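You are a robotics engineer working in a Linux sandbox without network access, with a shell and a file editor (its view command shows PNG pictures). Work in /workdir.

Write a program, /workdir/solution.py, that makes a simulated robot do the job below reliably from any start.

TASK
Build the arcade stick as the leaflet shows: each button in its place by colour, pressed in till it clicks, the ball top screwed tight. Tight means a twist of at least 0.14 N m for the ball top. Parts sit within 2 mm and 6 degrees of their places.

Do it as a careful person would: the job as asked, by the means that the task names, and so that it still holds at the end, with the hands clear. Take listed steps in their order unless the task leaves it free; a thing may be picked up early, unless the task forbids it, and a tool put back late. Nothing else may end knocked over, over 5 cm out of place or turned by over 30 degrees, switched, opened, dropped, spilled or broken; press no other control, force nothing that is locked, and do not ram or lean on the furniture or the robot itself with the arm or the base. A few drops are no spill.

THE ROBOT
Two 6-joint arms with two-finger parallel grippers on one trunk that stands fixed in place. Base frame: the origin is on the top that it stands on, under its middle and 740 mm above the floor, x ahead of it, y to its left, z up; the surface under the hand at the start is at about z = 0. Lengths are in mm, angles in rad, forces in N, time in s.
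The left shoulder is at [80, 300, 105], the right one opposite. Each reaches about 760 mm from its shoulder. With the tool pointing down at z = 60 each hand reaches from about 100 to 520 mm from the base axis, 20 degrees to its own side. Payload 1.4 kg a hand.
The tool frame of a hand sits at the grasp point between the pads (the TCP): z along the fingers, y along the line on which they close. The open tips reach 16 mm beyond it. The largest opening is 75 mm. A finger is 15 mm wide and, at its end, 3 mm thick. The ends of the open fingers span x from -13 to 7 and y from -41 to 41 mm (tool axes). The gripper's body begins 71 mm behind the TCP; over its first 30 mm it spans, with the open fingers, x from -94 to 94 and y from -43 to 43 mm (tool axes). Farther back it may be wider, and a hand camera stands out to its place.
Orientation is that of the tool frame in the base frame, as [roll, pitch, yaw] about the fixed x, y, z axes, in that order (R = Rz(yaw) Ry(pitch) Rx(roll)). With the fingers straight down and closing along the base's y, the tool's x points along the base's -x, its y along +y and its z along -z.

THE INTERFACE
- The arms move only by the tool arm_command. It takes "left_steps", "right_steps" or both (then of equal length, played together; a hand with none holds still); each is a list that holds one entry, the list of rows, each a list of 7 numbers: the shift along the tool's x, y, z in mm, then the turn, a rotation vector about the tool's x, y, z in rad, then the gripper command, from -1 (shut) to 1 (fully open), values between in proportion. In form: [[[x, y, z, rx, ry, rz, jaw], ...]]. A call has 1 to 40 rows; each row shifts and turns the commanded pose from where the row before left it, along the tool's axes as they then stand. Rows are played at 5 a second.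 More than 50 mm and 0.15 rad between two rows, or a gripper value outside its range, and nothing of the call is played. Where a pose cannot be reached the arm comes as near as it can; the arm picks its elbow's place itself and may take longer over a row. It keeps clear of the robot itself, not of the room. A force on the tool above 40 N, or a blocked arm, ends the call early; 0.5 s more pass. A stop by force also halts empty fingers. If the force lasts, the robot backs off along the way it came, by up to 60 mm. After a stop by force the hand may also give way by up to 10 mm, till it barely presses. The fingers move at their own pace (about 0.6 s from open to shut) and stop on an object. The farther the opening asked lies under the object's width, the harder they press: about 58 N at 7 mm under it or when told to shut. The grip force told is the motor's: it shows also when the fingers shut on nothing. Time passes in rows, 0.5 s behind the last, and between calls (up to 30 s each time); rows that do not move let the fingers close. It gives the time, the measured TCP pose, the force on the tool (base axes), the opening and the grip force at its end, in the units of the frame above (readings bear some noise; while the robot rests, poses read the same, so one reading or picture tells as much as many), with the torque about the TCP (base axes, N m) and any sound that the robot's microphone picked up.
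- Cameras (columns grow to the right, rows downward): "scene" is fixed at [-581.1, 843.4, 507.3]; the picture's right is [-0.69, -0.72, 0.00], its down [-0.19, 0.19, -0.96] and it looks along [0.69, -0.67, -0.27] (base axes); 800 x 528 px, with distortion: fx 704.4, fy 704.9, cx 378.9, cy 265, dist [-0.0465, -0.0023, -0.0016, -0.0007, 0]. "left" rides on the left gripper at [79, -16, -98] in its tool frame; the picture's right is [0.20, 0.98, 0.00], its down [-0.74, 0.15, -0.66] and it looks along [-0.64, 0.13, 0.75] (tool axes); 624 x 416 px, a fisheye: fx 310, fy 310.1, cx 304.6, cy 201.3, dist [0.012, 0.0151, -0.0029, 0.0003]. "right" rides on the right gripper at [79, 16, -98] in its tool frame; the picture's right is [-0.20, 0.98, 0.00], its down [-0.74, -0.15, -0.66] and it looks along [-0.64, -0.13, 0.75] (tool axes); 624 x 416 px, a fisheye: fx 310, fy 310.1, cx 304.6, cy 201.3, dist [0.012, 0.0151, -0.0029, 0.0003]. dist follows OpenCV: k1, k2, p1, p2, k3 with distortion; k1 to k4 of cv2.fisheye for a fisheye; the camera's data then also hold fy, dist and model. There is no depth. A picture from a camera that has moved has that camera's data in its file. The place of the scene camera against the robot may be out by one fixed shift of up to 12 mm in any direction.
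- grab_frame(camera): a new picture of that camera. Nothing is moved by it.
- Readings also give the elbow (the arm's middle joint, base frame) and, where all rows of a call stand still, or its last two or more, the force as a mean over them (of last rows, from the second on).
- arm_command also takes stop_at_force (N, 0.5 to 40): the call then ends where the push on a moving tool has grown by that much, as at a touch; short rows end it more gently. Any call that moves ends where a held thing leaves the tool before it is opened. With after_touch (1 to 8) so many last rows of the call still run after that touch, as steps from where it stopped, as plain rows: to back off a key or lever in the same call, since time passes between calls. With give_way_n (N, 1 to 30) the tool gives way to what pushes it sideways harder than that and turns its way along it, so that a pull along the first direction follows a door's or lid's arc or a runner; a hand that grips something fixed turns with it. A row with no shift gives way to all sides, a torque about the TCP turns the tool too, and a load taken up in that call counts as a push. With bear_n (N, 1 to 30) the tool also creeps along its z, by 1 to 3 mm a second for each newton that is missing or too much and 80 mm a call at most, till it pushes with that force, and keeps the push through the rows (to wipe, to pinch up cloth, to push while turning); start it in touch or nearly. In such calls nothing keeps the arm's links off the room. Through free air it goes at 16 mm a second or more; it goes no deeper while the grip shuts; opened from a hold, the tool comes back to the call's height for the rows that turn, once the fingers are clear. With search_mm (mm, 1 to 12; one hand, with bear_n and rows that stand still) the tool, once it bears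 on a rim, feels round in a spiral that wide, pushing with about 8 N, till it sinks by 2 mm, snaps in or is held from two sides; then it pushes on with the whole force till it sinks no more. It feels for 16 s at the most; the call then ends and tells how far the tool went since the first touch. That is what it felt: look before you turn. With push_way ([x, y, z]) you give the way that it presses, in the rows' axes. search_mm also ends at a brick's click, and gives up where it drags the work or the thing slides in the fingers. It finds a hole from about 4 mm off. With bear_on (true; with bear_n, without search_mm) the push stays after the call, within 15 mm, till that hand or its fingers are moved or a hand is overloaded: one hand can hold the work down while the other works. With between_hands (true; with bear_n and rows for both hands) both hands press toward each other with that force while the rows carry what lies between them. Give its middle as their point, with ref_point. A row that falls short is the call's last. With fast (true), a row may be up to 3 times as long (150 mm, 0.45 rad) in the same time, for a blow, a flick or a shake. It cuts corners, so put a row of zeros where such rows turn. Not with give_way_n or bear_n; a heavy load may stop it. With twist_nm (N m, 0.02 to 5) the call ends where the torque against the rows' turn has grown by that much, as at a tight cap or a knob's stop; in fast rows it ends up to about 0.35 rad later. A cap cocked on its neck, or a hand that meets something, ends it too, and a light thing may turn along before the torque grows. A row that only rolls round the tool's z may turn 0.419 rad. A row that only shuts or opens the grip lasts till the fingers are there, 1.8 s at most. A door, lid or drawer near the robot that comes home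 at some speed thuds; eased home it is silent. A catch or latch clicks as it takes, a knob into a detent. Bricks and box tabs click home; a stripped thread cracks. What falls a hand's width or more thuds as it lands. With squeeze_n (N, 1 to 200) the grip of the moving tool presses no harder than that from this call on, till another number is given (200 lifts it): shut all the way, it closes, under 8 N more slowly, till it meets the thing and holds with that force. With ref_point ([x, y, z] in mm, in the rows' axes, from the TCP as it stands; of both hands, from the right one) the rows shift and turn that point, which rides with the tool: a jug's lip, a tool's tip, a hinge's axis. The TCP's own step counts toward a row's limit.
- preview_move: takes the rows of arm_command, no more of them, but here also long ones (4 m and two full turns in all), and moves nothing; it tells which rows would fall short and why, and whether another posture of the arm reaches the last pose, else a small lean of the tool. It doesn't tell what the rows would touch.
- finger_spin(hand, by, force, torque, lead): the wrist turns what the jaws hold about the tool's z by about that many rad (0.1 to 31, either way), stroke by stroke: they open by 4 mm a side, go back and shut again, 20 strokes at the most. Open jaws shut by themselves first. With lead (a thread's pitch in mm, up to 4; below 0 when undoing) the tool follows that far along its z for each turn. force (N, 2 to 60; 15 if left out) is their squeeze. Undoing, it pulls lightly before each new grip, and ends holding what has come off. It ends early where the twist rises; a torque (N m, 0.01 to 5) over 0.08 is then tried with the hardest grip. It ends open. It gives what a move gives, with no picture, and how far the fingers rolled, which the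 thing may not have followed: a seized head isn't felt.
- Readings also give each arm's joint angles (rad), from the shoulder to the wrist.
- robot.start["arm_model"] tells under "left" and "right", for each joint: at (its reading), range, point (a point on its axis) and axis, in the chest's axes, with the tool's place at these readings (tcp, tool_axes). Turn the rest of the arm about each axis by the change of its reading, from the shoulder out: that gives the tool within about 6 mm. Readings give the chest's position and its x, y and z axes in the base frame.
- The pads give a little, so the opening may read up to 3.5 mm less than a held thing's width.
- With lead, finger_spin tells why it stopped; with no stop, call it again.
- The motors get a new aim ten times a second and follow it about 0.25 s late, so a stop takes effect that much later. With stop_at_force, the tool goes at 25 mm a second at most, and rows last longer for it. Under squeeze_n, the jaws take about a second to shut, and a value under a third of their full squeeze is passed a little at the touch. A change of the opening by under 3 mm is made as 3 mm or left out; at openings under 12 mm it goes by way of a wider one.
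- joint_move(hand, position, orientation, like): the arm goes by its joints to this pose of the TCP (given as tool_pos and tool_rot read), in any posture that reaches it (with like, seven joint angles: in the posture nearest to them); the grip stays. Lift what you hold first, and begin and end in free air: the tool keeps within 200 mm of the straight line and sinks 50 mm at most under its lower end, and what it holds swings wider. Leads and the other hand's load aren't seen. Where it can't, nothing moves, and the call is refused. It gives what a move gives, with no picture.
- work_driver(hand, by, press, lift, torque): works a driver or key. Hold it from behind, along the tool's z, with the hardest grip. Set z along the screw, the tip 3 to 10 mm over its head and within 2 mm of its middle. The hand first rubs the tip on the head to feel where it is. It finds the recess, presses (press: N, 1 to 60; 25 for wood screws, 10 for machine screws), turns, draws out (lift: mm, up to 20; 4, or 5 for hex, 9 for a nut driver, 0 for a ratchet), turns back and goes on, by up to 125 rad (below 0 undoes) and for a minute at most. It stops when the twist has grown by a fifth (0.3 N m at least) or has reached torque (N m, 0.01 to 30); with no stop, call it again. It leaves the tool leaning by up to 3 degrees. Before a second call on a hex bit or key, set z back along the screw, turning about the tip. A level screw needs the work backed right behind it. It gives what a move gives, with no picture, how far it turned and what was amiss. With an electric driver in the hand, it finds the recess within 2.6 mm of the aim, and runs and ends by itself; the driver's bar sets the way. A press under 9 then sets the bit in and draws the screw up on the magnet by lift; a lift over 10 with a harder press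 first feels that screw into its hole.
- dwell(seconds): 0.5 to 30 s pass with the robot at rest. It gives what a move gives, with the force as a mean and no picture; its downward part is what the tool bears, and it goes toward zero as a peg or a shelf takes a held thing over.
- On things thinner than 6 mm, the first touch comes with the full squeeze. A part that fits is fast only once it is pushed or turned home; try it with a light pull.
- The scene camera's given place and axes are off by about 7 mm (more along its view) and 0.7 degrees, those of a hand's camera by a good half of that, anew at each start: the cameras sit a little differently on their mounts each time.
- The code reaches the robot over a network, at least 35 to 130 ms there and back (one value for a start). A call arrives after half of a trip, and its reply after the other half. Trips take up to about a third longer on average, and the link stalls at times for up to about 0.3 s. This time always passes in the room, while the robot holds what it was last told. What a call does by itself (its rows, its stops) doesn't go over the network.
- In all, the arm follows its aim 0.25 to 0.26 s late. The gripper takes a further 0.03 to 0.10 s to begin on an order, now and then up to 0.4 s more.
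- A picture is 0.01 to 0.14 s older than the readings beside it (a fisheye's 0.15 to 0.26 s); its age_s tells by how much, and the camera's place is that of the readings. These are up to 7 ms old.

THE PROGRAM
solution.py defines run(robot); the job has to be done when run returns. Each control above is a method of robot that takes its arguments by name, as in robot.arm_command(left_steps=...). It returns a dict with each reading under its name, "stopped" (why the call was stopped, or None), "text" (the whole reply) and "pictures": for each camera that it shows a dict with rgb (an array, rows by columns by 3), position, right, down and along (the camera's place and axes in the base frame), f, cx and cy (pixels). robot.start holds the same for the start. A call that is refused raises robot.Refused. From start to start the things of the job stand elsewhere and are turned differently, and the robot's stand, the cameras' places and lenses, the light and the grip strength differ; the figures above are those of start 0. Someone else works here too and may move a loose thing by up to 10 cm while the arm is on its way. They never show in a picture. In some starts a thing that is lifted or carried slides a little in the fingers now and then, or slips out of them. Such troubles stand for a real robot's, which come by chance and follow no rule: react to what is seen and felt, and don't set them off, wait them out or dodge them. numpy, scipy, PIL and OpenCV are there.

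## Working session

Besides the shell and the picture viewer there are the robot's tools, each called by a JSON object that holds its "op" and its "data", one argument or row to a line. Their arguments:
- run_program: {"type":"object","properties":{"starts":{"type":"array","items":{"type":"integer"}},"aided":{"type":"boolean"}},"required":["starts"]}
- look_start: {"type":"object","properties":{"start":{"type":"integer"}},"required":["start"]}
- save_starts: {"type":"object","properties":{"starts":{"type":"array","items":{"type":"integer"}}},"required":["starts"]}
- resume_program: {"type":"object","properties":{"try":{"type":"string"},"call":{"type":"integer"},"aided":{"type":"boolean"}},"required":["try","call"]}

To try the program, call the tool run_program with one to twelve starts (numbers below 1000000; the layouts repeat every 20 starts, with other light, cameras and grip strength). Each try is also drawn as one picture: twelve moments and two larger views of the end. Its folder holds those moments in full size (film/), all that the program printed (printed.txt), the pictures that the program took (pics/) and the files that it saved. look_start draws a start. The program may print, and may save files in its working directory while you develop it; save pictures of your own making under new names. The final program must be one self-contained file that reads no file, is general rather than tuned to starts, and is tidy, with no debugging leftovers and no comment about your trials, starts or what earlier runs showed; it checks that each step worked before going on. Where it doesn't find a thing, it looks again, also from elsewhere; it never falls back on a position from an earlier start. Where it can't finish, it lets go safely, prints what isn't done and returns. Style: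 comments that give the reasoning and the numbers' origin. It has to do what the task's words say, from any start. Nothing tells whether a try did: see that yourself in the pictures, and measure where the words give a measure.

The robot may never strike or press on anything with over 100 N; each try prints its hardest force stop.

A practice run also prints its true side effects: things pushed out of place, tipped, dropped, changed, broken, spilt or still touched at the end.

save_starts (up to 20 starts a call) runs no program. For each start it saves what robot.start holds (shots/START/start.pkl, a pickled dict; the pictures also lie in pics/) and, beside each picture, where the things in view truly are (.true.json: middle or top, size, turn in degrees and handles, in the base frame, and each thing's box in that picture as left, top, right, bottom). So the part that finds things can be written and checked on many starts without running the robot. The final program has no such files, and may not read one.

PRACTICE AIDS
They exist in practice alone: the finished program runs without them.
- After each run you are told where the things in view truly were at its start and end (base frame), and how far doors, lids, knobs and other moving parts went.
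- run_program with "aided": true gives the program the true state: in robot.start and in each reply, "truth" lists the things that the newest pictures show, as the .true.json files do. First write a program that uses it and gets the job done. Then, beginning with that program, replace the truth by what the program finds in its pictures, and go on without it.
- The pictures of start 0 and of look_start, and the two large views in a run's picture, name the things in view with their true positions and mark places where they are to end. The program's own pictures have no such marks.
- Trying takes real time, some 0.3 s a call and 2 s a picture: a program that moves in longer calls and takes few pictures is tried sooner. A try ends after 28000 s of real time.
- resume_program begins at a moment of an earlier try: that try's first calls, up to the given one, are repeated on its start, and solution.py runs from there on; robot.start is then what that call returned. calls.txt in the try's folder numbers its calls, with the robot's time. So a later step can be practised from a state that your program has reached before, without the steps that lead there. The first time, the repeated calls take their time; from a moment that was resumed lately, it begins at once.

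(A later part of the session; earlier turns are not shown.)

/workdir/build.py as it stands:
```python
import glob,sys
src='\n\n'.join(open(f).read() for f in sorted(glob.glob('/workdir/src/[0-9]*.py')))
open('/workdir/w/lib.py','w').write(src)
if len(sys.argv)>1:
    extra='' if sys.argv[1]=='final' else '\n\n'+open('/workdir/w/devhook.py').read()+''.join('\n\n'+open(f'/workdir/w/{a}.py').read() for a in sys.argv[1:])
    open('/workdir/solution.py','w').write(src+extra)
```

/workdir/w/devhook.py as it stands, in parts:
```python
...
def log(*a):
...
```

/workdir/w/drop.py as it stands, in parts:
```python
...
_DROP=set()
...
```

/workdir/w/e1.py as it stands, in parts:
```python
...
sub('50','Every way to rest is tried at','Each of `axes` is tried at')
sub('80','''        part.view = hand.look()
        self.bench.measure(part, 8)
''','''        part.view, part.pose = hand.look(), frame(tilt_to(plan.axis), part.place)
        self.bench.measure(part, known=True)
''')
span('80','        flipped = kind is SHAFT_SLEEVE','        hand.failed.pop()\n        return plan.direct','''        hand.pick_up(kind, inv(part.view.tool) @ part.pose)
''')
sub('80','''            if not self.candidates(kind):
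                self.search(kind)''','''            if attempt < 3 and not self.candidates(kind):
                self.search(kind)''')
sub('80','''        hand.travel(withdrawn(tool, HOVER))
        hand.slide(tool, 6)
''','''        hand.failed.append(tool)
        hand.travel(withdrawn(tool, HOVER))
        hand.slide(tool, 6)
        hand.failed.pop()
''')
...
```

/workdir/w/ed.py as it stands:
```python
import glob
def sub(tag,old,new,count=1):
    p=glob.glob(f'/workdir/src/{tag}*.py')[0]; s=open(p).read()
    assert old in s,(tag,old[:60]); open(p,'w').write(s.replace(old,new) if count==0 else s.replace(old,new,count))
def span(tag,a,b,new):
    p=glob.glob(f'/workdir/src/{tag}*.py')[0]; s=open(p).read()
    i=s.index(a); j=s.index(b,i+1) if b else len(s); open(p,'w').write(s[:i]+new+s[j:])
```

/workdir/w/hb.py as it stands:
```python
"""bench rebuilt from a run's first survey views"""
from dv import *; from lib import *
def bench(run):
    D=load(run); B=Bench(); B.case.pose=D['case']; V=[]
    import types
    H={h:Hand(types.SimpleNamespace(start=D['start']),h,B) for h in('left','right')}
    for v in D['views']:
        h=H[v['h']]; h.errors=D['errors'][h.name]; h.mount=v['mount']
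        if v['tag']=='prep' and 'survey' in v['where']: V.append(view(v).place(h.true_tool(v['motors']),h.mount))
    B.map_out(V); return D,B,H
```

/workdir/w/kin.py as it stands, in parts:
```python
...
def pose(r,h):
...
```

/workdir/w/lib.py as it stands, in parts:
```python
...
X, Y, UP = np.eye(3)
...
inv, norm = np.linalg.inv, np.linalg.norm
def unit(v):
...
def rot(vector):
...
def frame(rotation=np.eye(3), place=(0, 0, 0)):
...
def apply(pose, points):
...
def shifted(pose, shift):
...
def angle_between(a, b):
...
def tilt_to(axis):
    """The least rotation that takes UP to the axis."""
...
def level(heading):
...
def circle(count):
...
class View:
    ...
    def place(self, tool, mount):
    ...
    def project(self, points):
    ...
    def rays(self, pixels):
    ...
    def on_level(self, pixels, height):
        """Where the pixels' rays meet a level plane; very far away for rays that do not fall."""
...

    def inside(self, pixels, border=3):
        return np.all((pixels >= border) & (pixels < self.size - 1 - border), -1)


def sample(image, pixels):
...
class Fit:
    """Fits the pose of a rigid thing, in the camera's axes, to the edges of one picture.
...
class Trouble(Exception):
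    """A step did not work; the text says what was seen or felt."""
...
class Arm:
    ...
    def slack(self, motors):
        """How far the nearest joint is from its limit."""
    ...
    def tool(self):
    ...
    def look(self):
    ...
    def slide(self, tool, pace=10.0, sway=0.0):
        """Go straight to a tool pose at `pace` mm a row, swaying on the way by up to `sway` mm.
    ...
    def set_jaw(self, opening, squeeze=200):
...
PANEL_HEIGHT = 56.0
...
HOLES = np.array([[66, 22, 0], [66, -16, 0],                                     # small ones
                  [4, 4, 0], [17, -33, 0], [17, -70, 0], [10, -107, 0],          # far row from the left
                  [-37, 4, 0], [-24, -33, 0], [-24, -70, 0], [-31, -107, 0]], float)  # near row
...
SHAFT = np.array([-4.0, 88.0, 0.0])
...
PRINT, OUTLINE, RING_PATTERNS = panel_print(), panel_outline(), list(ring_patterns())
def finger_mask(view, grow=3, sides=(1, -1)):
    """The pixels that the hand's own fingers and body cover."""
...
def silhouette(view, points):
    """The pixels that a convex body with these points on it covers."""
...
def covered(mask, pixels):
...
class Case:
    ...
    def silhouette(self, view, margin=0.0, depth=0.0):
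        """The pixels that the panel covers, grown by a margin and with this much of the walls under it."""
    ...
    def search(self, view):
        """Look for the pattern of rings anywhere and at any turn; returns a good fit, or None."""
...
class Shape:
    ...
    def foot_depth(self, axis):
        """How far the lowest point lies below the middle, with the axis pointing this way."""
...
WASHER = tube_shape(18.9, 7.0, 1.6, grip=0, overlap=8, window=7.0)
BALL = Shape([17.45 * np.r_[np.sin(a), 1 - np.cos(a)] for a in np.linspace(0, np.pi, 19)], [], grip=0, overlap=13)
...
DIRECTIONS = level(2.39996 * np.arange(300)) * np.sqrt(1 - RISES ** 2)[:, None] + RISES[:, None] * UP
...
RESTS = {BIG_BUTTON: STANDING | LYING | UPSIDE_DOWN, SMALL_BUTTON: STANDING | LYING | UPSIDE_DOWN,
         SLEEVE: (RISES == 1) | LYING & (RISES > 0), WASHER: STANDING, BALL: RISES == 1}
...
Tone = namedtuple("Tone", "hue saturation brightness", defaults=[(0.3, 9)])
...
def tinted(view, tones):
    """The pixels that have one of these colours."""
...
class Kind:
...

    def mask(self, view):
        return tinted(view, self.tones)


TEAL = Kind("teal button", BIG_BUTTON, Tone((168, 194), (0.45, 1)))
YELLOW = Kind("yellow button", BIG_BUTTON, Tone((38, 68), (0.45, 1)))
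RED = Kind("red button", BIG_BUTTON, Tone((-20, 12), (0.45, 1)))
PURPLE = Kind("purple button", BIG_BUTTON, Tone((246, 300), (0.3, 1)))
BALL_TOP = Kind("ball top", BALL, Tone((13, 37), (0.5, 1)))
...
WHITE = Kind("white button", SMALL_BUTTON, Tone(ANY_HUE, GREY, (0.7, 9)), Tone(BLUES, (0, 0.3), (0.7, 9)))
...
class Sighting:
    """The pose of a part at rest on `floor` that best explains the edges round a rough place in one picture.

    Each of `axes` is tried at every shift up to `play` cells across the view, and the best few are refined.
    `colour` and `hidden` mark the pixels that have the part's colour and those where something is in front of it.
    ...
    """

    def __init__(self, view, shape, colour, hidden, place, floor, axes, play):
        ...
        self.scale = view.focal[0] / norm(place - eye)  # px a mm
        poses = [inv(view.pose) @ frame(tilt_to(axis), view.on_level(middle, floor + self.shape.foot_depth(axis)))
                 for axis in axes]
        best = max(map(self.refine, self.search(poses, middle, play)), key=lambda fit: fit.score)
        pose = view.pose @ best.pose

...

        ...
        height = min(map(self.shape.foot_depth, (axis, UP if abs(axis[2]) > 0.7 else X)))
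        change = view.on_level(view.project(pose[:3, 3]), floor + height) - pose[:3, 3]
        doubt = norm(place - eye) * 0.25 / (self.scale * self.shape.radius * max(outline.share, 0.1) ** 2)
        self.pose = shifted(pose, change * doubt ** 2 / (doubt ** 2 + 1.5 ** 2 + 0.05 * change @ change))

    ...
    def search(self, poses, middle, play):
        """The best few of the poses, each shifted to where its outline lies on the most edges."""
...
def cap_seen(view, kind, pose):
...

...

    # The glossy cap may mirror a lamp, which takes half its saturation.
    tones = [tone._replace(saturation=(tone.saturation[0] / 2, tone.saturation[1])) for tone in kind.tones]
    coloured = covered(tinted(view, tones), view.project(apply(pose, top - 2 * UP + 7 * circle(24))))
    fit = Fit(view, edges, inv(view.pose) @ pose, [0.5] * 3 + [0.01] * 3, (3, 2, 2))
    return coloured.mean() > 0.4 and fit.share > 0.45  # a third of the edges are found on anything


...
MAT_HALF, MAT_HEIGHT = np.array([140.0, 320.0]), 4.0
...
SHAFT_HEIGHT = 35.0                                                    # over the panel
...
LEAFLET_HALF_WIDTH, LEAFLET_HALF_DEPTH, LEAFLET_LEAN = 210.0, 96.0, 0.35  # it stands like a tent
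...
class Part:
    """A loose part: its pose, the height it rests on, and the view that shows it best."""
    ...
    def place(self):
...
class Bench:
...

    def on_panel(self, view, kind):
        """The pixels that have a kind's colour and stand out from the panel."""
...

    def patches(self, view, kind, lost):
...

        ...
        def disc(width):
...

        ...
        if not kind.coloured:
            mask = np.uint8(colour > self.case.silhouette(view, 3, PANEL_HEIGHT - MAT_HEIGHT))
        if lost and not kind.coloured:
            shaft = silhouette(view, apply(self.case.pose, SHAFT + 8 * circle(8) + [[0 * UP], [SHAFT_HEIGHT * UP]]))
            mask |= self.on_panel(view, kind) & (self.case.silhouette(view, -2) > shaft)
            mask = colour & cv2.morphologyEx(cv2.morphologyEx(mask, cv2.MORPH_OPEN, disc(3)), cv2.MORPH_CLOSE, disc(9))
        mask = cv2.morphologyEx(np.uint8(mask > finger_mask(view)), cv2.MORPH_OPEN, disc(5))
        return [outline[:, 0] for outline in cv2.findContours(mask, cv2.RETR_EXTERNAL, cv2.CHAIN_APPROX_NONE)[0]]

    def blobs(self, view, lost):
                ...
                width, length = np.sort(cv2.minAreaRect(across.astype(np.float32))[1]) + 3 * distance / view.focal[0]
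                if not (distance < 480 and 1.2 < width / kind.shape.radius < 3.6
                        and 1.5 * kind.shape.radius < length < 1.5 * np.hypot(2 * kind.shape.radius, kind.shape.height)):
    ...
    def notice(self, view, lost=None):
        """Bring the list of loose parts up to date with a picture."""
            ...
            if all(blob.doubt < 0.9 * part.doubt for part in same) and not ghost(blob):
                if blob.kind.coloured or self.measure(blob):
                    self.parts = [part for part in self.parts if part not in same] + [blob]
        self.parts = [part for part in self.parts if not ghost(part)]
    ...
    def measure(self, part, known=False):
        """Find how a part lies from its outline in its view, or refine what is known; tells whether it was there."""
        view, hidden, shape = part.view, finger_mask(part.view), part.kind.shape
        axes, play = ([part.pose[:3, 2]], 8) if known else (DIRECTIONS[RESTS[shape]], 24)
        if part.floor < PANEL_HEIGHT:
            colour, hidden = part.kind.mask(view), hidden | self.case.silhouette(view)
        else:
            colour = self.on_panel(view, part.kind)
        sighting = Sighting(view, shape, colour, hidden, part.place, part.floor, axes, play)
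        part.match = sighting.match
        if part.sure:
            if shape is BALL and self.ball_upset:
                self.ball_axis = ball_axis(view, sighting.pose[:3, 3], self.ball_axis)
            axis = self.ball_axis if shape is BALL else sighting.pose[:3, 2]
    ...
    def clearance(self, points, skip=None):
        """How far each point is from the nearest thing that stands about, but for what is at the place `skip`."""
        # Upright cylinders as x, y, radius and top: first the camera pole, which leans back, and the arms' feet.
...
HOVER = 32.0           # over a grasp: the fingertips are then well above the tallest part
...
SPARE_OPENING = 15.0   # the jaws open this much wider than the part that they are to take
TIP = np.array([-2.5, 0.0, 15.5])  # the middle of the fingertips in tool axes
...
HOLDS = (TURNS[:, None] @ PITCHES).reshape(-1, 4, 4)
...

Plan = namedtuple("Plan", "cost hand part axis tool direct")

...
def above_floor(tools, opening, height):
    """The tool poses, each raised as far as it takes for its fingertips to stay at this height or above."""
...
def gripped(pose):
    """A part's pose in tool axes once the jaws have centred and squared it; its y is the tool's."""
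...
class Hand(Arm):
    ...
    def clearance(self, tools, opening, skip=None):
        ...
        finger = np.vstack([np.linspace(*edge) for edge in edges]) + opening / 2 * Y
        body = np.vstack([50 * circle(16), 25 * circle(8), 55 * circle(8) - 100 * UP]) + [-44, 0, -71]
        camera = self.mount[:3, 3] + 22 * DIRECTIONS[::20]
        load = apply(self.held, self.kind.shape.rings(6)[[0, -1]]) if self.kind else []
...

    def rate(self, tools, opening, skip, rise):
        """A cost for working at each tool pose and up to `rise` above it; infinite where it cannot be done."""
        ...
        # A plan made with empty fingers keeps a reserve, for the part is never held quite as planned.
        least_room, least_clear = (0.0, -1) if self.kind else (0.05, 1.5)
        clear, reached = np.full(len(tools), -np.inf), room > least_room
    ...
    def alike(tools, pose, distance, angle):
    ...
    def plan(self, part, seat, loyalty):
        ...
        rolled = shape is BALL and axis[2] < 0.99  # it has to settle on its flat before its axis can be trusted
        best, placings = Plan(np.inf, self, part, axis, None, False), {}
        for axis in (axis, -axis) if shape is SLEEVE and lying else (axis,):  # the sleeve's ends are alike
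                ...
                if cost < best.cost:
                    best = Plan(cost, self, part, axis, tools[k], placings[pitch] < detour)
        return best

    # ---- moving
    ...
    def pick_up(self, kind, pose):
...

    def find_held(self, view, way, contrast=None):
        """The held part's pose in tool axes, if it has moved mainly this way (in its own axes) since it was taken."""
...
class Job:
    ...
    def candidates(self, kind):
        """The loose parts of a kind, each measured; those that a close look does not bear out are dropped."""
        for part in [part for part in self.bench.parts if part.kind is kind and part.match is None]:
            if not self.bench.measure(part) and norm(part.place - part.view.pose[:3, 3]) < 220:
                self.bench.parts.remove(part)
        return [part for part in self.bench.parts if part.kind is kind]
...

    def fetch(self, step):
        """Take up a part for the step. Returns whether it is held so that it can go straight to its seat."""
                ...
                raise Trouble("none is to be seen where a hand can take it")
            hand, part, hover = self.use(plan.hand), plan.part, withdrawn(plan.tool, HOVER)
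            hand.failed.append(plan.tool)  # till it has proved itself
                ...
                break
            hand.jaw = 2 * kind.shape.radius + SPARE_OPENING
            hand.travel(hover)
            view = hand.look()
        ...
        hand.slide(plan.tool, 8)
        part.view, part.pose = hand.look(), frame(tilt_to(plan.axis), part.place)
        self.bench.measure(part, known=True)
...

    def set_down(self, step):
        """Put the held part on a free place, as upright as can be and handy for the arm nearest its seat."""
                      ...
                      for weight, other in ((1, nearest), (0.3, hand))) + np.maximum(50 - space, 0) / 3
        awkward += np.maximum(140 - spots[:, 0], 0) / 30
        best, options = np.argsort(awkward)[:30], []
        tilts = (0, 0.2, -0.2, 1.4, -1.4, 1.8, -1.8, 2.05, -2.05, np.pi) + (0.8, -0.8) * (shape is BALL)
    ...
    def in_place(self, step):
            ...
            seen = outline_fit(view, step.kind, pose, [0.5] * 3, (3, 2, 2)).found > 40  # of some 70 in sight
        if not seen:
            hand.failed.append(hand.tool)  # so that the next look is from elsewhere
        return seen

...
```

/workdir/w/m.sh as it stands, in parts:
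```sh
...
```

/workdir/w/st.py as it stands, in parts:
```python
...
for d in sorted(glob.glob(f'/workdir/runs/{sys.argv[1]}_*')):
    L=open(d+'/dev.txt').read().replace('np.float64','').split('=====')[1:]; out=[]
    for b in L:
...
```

View /workdir/w/o.png

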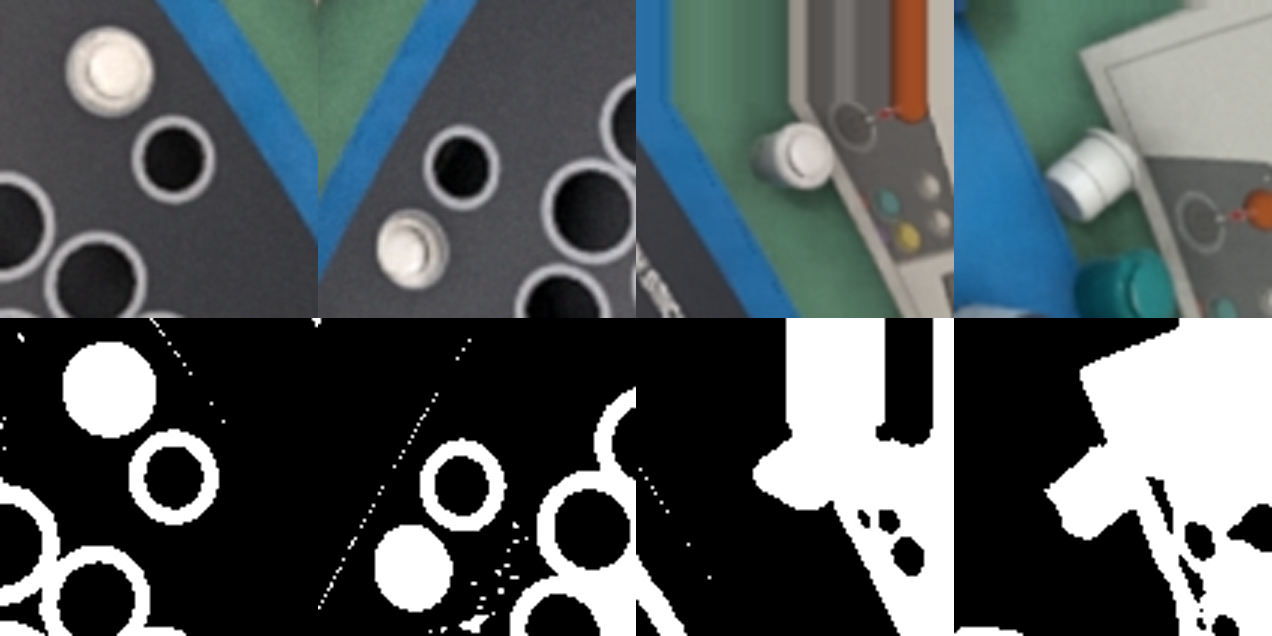

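```bash
cd /workdir/w; cp -r ../src /tmp/src_023; cat > /tmp/e.py <<'EOF'
from ed import *
sub('20','''    def inside(self, pixels, border=3):''','''    def looks_down_on(self, place):
        """Whether the sight is so steep that an error in a thing's height shifts it by under twice as much."""
        return unit(self.pose[:3, 3] - place)[2] > 0.55

    def inside(self, pixels, border=3):''')
sub('50','''    Each of `axes` is tried''','''    With no floor given, the part is taken to be about as far off as that place.
    Each of `axes` is tried''')
sub('50','''        poses = [inv(view.pose) @ frame(tilt_to(axis), view.on_level(middle, floor + self.shape.foot_depth(axis)))
                 for axis in axes]
''','''
        def resting(pixel, height):
            return eye + norm(place - eye) * view.rays(pixel) if floor is None else view.on_level(pixel, floor + height)

        poses = [inv(view.pose) @ frame(tilt_to(axis), resting(middle, shape.foot_depth(axis))) for axis in axes]
''')
sub('50','''        change = view.on_level(view.project(pose[:3, 3]), floor + height) - pose[:3, 3]
''','''        change = resting(view.project(pose[:3, 3]), height) - pose[:3, 3]
''')
sub('50','''    def mask(self, view):
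        return tinted(view, self.tones)
''','''    def mask(self, view):
        return tinted(view, self.tones)

    def wide_mask(self, view):
        """Takes in the glossy faces that mirror a lamp and those in deep shade, which lose half their colour."""
        return tinted(view, [Tone(hue, (saturation[0] / 2, saturation[1]), (0.1, 9) if self.coloured else brightness)
                             for hue, saturation, brightness in self.tones])
''')
span('50','''    # The glossy cap may mirror''','''    fit = Fit(view, edges, inv(view.pose) @ pose, [0.5]''','''    # Through an empty hole one sees the case's dark inside at the flange's level.
    rings = top + 7 * circle(24) - [[2 * UP], [8 * UP]]
    coloured = covered(kind.wide_mask(view), view.project(apply(pose, rings)))
''')
sub('50','return coloured.mean() > 0.4 and','return coloured.mean(1).min() > 0.4 and')

sub('60','''    def on_panel(self, view, kind):''','''    def paper(self, view):
        """The pixels that the leaflet's front covers, and a little more."""
        foot = np.linspace([-3, -LEAFLET_HALF_WIDTH - 5, 0], [-3, LEAFLET_HALF_WIDTH + 5, 0], 12)
        ridge = foot + LEAFLET_HALF_DEPTH * (X + UP / np.tan(LEAFLET_LEAN))
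        corners = apply(self.leaflet, np.linspace(foot, ridge, 4))  # in tiles, since the lens bends long lines
        return np.max([silhouette(view, corners[i:i + 2, j:j + 2]) for i in range(3) for j in range(11)], 0)

    def on_panel(self, view, kind):''')
sub('60','''            mask = np.uint8(colour > self.case.silhouette(view, 3, PANEL_HEIGHT - MAT_HEIGHT))
''','''            mask = np.uint8(colour > self.case.silhouette(view, 3, PANEL_HEIGHT - MAT_HEIGHT) | self.paper(view))
''')
sub('60','''        mask = cv2.morphologyEx(np.uint8(mask > finger_mask(view)), cv2.MORPH_OPEN, disc(5))
''','''        thinnest = 13 if lost and kind is WHITE else 5  # px; the panel's white lines come out 6 wide
        mask = cv2.morphologyEx(np.uint8(mask > finger_mask(view)), cv2.MORPH_OPEN, disc(thinnest))
''')
sub('60','''                if not (distance < 480 and 1.2''','''                if not (distance < 480 and view.looks_down_on(place) and 1.2''')
span('60','''        view, hidden, shape = part.view''','''        part.match = sighting.match''','''        view, hidden, shape = part.view, finger_mask(part.view), part.kind.shape
        floor = part.floor if view.looks_down_on(part.place) else None
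        known = known or floor is None  # from low down, a lying part's ends look alike
        axes, play = ([part.pose[:3, 2]], 10) if known else (DIRECTIONS[RESTS[shape]], 24)
        colour = part.kind.wide_mask(view) if known else part.kind.mask(view)
        if part.floor < PANEL_HEIGHT:
            hidden = hidden | self.case.silhouette(view)
        elif part.kind.black:
            colour = self.on_panel(view, part.kind)
        sighting = Sighting(view, shape, colour, hidden, part.place, floor, axes, play)
''')
sub('60','''        """How far each point is from the nearest thing that stands about, but for what is at the place `skip`."""''','''        """How far each point is from the nearest thing that stands about, but for what is at the place `skip`."""''')

sub('70','''        body = np.vstack([50 * circle(16), 25 * circle(8), 55 * circle(8) - 100 * UP]) + [-44, 0, -71]
''','''        barrel = [52 * circle(10) - back * UP for back in (25, 50, 75, 100)]
        body = np.vstack([50 * circle(16), 25 * circle(8), *barrel]) + [-44, 0, -71]
''')
sub('70','''Plan = namedtuple("Plan", "cost hand part axis tool direct")''','''# A grasp is `direct` if the part can go straight to its seat in it; a mere pinch has no `axis` for the part.
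Plan = namedtuple("Plan", "cost hand part axis tool opening direct")''')
sub('70','''    def rate(self, tools, opening, skip, rise):''','''    def rate(self, tools, opening, skip, rise, least_clear=1.5):''')
sub('70','''(0.0, -1) if self.kind else (0.05, 1.5)''','''(0.0, -1) if self.kind else (0.05, least_clear)''')
sub('70','''Plan(np.inf, self, part, axis, None, False)''','''Plan(np.inf, self, part, axis, None, opening, False)''')
sub('70','''tools[k], placings[pitch] < detour)
        return best
''','''tools[k], opening, placings[pitch] < detour)
        return best

    def plan_pinch(self, part, loyalty):
        """The last resort for a part that has rolled against something: any grasp that just gets round it."""
        shape = part.kind.shape
        axis = UP if shape is BALL else part.pose[:3, 2]
        opening = max(2 * shape.radius, shape.height * norm(axis[:2])) + 9
        middle = frame(rot(np.arctan2(axis[1], axis[0]) * UP), part.place)
        tools = np.vstack([middle @ HOLDS[HOLDS[:, 2, 2] < -0.6] @ frame(rot(roll * X)) @ frame(place=[aside, 0, 5] - TIP)
                           for roll in (-0.25, 0, 0.25) for aside in (-4, 4)])
        along = np.abs(tools[:, :3, 1] @ axis)
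        tools = above_floor(tools[(along < 0.3) | (along > 0.95)], opening, part.floor - 2.5 * (shape is WASHER))
        costs = self.rate(tools, opening, part.place, HOVER, -2) + 5 * tools[:, 2, 1] ** 2
        costs += loyalty * ~self.alike(tools, self.tool, 60, 0.09 * max(loyalty, 1) ** 0.5)
        return Plan(20 + costs.min(), self, part, None, tools[costs.argmin()], opening, False)
''')
sub('70','''    def find_held(self, view, way, contrast=None):''','''    def pinch(self, part):
        """Lift a part anyhow. It is counted as upright, and so it will be set down again just as it lies."""
        upright = frame(place=np.r_[part.place[:2], part.floor + part.kind.shape.height / 2])
        self.kind, self.held = part.kind, gripped(inv(self.tool) @ upright)
        self.set_jaw(0, 20)
        self.slide(shifted(self.tool, HOVER * UP))
        if not self.loaded:
            raise Trouble("the jaws are empty")

    def find_held(self, view, way, contrast=None):''')

sub('80','''        """The loose parts of a kind, each measured; those that a close look does not bear out are dropped."""
        for part in [part for part in self.bench.parts if part.kind is kind and part.match is None]:
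            if not self.bench.measure(part) and norm(part.place - part.view.pose[:3, 3]) < 220:
''','''        """The loose parts of a kind, each measured; those that a close look from above does not bear out are dropped."""
        for part in [part for part in self.bench.parts if part.kind is kind and part.match is None]:
            close = norm(part.place - part.view.pose[:3, 3]) < 220 and part.view.looks_down_on(part.place)
            if not self.bench.measure(part) and close:
''')
span('80','''    def fetch(self, step):''','''            hand, part, hover =''','''    def choose(self, step, loyalty):
        """The best plan for taking one of the step's parts."""
        options = []
        for part in self.candidates(step.kind):
            plans = [hand.plan(part, step.seat, loyalty) for hand in self.hands]
            if min(plan.cost for plan in plans) > 20:
                plans += [hand.plan_pinch(part, loyalty) for hand in self.hands]
            options += [plan for plan in plans if plan.cost < np.inf]
        if not options:
            raise Trouble("none is to be seen where a hand can take it")
        return min(options, key=lambda plan: plan.cost + plan.part.handicap)

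    def fetch(self, step):
        """Take up a part for the step. Returns whether it is held so that it can go straight to its seat."""
        kind, view = step.kind, None
        for attempt in range(10):
            if attempt < 3 and not self.candidates(kind):
                self.search(kind)
            plan = self.choose(step, 0.6 * max(attempt - 1, 1))
''')
sub('80','''            hand.jaw = 2 * kind.shape.radius + SPARE_OPENING
''','''            hand.jaw = plan.opening
''')
span('80','''        part.view, part.pose = hand.look()''','''    def set_down(self''','''        part.view = hand.look()
        if plan.axis is not None:
            part.pose = frame(tilt_to(plan.axis), part.place)
        self.bench.measure(part, known=True)
        self.bench.parts.remove(part)
        if part.match < 0.45 and kind.coloured:
            hand.slide(hover)
            raise Trouble("it is not between the fingers")
        if plan.axis is None:
            hand.pinch(part)
        else:
            hand.pick_up(kind, inv(part.view.tool) @ part.pose)
        hand.failed.pop()
        return plan.direct

''')
sub('80','''np.maximum(140 - spots[:, 0], 0) / 30
''','''np.maximum(150 - spots[:, 0], 0) / 8  # the robot keeps its arms well off its trunk
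''')
sub('80','''        if not seen:
            hand.failed''','''        if not seen:
            self.case.filled.discard(step.hole)
            hand.failed''')
EOF
PYTHONPATH=. python3 /tmp/e.py; cd ..; python3 build.py trace drop dall; cd w; cat > h2.py <<'EOF'
from hb import *
import time
def P(kind,p,ax,fl,V=None):
    x=Part(kind,np.array(p,float),fl,V,0); x.pose=frame(tilt_to(unit(np.array(ax,float))),p); return x
def rec(D,n,name): return [r for r in D['rec'] if r['what']=='measure' and r['n']==n and name in r['kind']][0]
for run,kind,n0,ns in (('023_start145',RED,294,(296,298)),('023_start147',RED,277,(292,294)),('023_start149',PURPLE,394,(402,406,408,410)),('023_start148',PURPLE,294,(297,299)),('023_start144',WHITE,101,(134,))):
    D,B,H=bench(run); r=rec(D,n0,kind.name); p=P(kind,r['pose'][:3,3],r['pose'][:3,2],r['floor'])
    for n in ns:
        p.view=view(D['by'][n]); s=B.measure(p); q=rec(D,n,kind.name); print(run[-3:],n,round(unit(p.view.pose[:3,3]-p.place)[2],2),s,round(p.match,2),apply(inv(B.case.pose),p.place)-q['true'],round(np.degrees(angle_between(p.pose[:3,2],UP))),q['tilt'])
for run,kind,a,b in (('023_start140',WHITE,145,260),('023_start142',WHITE,125,190),('023_start146',WHITE,130,190),('023_start147',YELLOW,579,592),('023_start148',PURPLE,388,402),('023_start143',BALL_TOP,598,613)):
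    D,B,H=bench(run); B.case.filled={0} if kind is WHITE else set(range(10)); B.ball_upset=True; S=[]
    for v in D['views']:
        if a<v['n']<b and 'survey' in v['where']:
            V=view(v); V.n=v['n']; B.notice(V,kind)
    for p in B.parts:
        if p.kind is kind:
            B.measure(p); t=time.time(); print(run[-3:],p.view.n,p.place,round(p.match,2),p.pose[:3,2],[round(h.plan(p,HOLES[1],0).cost,1) for h in H.values()],[(round(q.cost,1),q.tool[2,:2]) for q in [h.plan_pinch(p,0) for h in H.values()]],round(time.time()-t,1))
EOF
python3 h2.py 2>&1 | sed s/np.float64//g
```

```text
145 296 0.24 True 1.21 [-0.5  -0.16  1.5 ] 76 85
145 298 0.38 True 1.33 [-0.06 -0.3   1.26] 77 85
147 292 0.2 True 1.79 [ 0.09 -1.51 -0.3 ] 83 85
147 294 -0.03 True 1.68 [-2.41 -0.82 -0.03] 83 85
149 402 0.53 True 1.63 [-1.79  0.52 -1.05] 77 74
149 406 0.59 True 1.74 [-3.24  0.47 -0.06] 78 74
149 408 0.62 True 1.33 [-12.62   1.1    1.14] 144 74
149 410 0.49 True 1.24 [-13.45   3.96   0.41] 138 74
148 297 0.38 True 1.76 [-0.97  0.89  0.63] 85 85
148 299 0.13 False 0.44 [-0.97  0.89  0.63] 85 85
144 134 0.31 False 0.81 [ 1.6  -0.44  0.39] 95 85
140 157 [502.21 152.36  15.55] 1.44 [ 0.98  0.19 -0.05] [inf, inf] [((21.2), array([-0.39,  0.23])), ((22.9), array([-0.72, -0.17]))] 0.3
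140 209 [350.51  53.95  69.38] 1.26 [ 0.73  0.68 -0.02] [inf, inf] [((20.0), array([-0.3,  0. ])), ((20.3), array([-0.39,  0.  ]))] 0.3
142 177 [524.22  73.39  16.14] 1.36 [ 0.12 -0.02  0.99] [(0.7), (13.0)] [((20.5), array([-0.3 , -0.24])), ((23.1), array([-0.72,  0.  ]))] 0.5
147 586 [ 341.22 -184.95   19.85] 1.93 [-0.09 -0.24  0.97] [(4.9), (4.5)] [((inf), array([-0.78,  0.15])), ((23.5), array([-0.1 ,  0.25]))] 1.0
148 391 [244.63 102.2   20.35] 1.63 [-0.07 -0.98 -0.18] [inf, inf] [((20.4), array([-0.56,  0.  ])), ((20.4), array([-0.1,  0. ]))] 0.4
143 607 [ 463.5  -112.91   19.68] 1.72 [0. 0. 1.] [inf, (2.5)] [((21.1), array([-0.39, -0.23])), ((20.3), array([-0.39,  0.  ]))] 0.7
```

```bash
cd /workdir/w; cat > /tmp/e.py <<'EOF'
from ed import *
sub('60','''        known = known or floor is None  # from low down, a lying part's ends look alike
        axes, play = ([part.pose[:3, 2]], 10) if known else (DIRECTIONS[RESTS[shape]], 24)
''','''        end_on = abs(part.pose[:2, 2] @ unit(view.pose[:3, 3] - part.place)[:2]) > 0.7  # its two ends look alike
        known = known or end_on or floor is None
        axes, play = ([part.pose[:3, 2]], 10) if known else (DIRECTIONS[RESTS[shape]], 24)
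''')
sub('60','''                if blob.kind.coloured or self.measure(blob):
''','''                if same:
                    blob.pose[:3, :3] = same[0].pose[:3, :3]
                if blob.kind.coloured or self.measure(blob):
''')
sub('60','''            shaft = silhouette(view, apply(self.case.pose, SHAFT + 8 * circle(8) + [[0 * UP], [SHAFT_HEIGHT * UP]]))
''','''            foot = (8 if kind.black else 28) * circle(12)  # the shaft stands in a pale disc
            shaft = silhouette(view, apply(self.case.pose, SHAFT + [foot, 8 * circle(12) + SHAFT_HEIGHT * UP]))
''')
sub('70','''        self.slide(shifted(self.tool, HOVER * UP))
        if not self.loaded:
            raise Trouble("the jaws are empty")
''','''        if not self.loaded:
            self.release(SPARE_OPENING)
        self.slide(shifted(self.tool, HOVER * UP))
        if not self.loaded:
            raise Trouble("the jaws are empty")
''')
EOF
PYTHONPATH=. python3 /tmp/e.py; cat > dall.py <<'EOF'
_pp=Job.prepare
def _pp2(s):
    _pp(s); r=_rnd.Random(str(s.case.pose))
    for k in r.sample(range(10),6)+[10,11,12]: _DROP.add((STEPS[k].kind.name,STEPS[k].hole))
Job.prepare=_pp2
_ev=[]
class _Skip(Exception): pass
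def print(t):
    log('PRINT',t); _ev.append(t)
    if sum('none is to be seen' in e for e in _ev)>1: raise _Skip()
_do1=Job.do
def _do2(s,step):
    _ev.clear()
    try: _do1(s,step)
    except (_Skip,Trouble): _bi.print('FAILED',step.kind.name,step.hole,_N[0]); log('FAILED'); _ev.clear(); s.finish(step)
Job.do=_do2
EOF
cd ..; python3 build.py trace drop dall; cd w; python3 h2.py 2>&1 | sed s/np.float64//g | grep "^14[90]"; cd ..; (N=6 sh w/m.sh 11 & N=6 sh w/m.sh 4; wait)
```

```text
149 402 0.53 True 1.63 [-1.79  0.52 -1.05] 77 74
149 406 0.59 True 1.27 [-7.13  1.14  1.69] 77 74
149 408 0.6 True 1.34 [-6.28  1.19  1.76] 77 74
149 410 0.47 True 1.02 [-8.    4.22  0.95] 75 74
140 157 [502.21 152.36  15.55] 1.44 [ 0.98  0.19 -0.05] [inf, inf] [((21.2), array([-0.39,  0.23])), ((22.9), array([-0.72, -0.17]))] 0.3
MOCK 11 undone [] sim 990s pics 217 cpu 65s
FAILED shaft sleeve None 666
MOCK 4 undone [('sleeve', None)] sim 1323s pics 333 cpu 82s
```

```bash
cd /workdir/w; cat > /tmp/e.py <<'EOF'
from ed import *
span('60','''        floor = part.floor if view.looks_down_on''','''        axes, play = ''','''        end_on = abs(part.pose[:2, 2] @ unit(view.pose[:3, 3] - part.place)[:2]) > 0.7
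        floor = part.floor
        if end_on or not view.looks_down_on(part.place):  # such a view tells neither its distance nor its ends apart
            known, floor = True, None
''')
EOF
PYTHONPATH=. python3 /tmp/e.py; cd ..; python3 build.py trace drop dall; cat > w/tr.sh <<'EOF'
# tr.sh RUN FROMCALL NLINES : compact log from a call number on
awk -v n=$2 '{k=substr($1,2)+0} k>=n' /workdir/runs/$1/dev.txt | grep -v "${V:- loc \|recover$\|insert$\|PRINT\| wo }" | sed "s/^\[\([0-9]*\) [0-9]*s\]/\1/; s/np.float64//g; s/  */ /g; s/\.0\([],]\)/\1/g; s/, / /g; s/ roll -*0.00//; s/ slack.*//; s/> arm_command {}/>/" | cut -c1-${W:-105} | head -$3
EOF
n=$(grep "=====.*sleeve" runs/m4/dev.txt | sed 's/^.\([0-9]*\).*/\1/'); sh w/tr.sh m4 $n 30
```

```text
538 pressed
538 ===== shaft sleeve None t 738.8
539 travel L [411 415 57] pitch 0.20 j6 -0.1
541 meas shaft v541 d155 True 1.82 [415 415 13] tilt 1/0 err [1 -0.6 0.1]
543 meas shaft v543 d133 True 1.85 [415 415 13] tilt 1/0 err [1.6 -0.5 -0.1]
546 grip 12.1 moved [-0.4 0.1 0] 0.94 [-1.4 0.1 12.4] [-0.2 0 -0.98] F [0 0 0]
547 DROPPED at [333 211 149]
547 TROUBLE in insert dropped on purpose
550 meas shaft v550 d372 True 1.63 [208 248 10] tilt 76/0 err [121.6 -83.7 -6.3]
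550 meas shaft v550 d274 True 1.21 [292 69 69] tilt 6/0 err [133.5 113.6 52]
560 travel L [289 177 130] pitch 0.30 j6 -0.0
562 in_place False [ 56.8 146.9 -39.4]
562 travel L [290 72 113] pitch 0.20 j6 -0.0
564 meas shaft v564 d156 False 1.16 [292 69 69] tilt 0/0 err [70.3 -160.6 52]
565 travel R [419 -73 52] pitch 0.19 j6 -0.5
567 SEARCH
643 TROUBLE in fetch none is to be seen where a hand can take it
645 meas shaft v645 d273 True 1.26 [293 69 69] tilt 2/0 err [133.2 113.7 52.1]
647 meas shaft v647 d359 True 1.55 [193 230 10] tilt 89/0 err [115.1 -114.3 -6.4]
655 travel L [287 173 130] pitch 0.30 j6 0.5
657 in_place False [ 56.8 146.9 -39.4]
657 travel L [289 70 113] pitch 0.20 j6 0.5
659 meas shaft v659 d156 False 0.68 [293 69 69] tilt 85/0 err [-18.5 -174.1 52.1]
660 travel R [191 219 55] pitch -0.00 roll -0.25 j6 1.7
663 meas dust v663 d202 True 1.49 [193 306 12] tilt 1/0 err [-0.1 -0.4 -0.2]
663 meas shaft v663 d177 True 1.57 [186 250 10] tilt 92/0 err [169.1 -17.9 -6.6]
664 travel L [177 249 52] pitch 0.20 j6 0.6
666 TROUBLE in fetch none is to be seen where a hand can take it
666 FAILED
667 ===== dust washer None t 926.4
```

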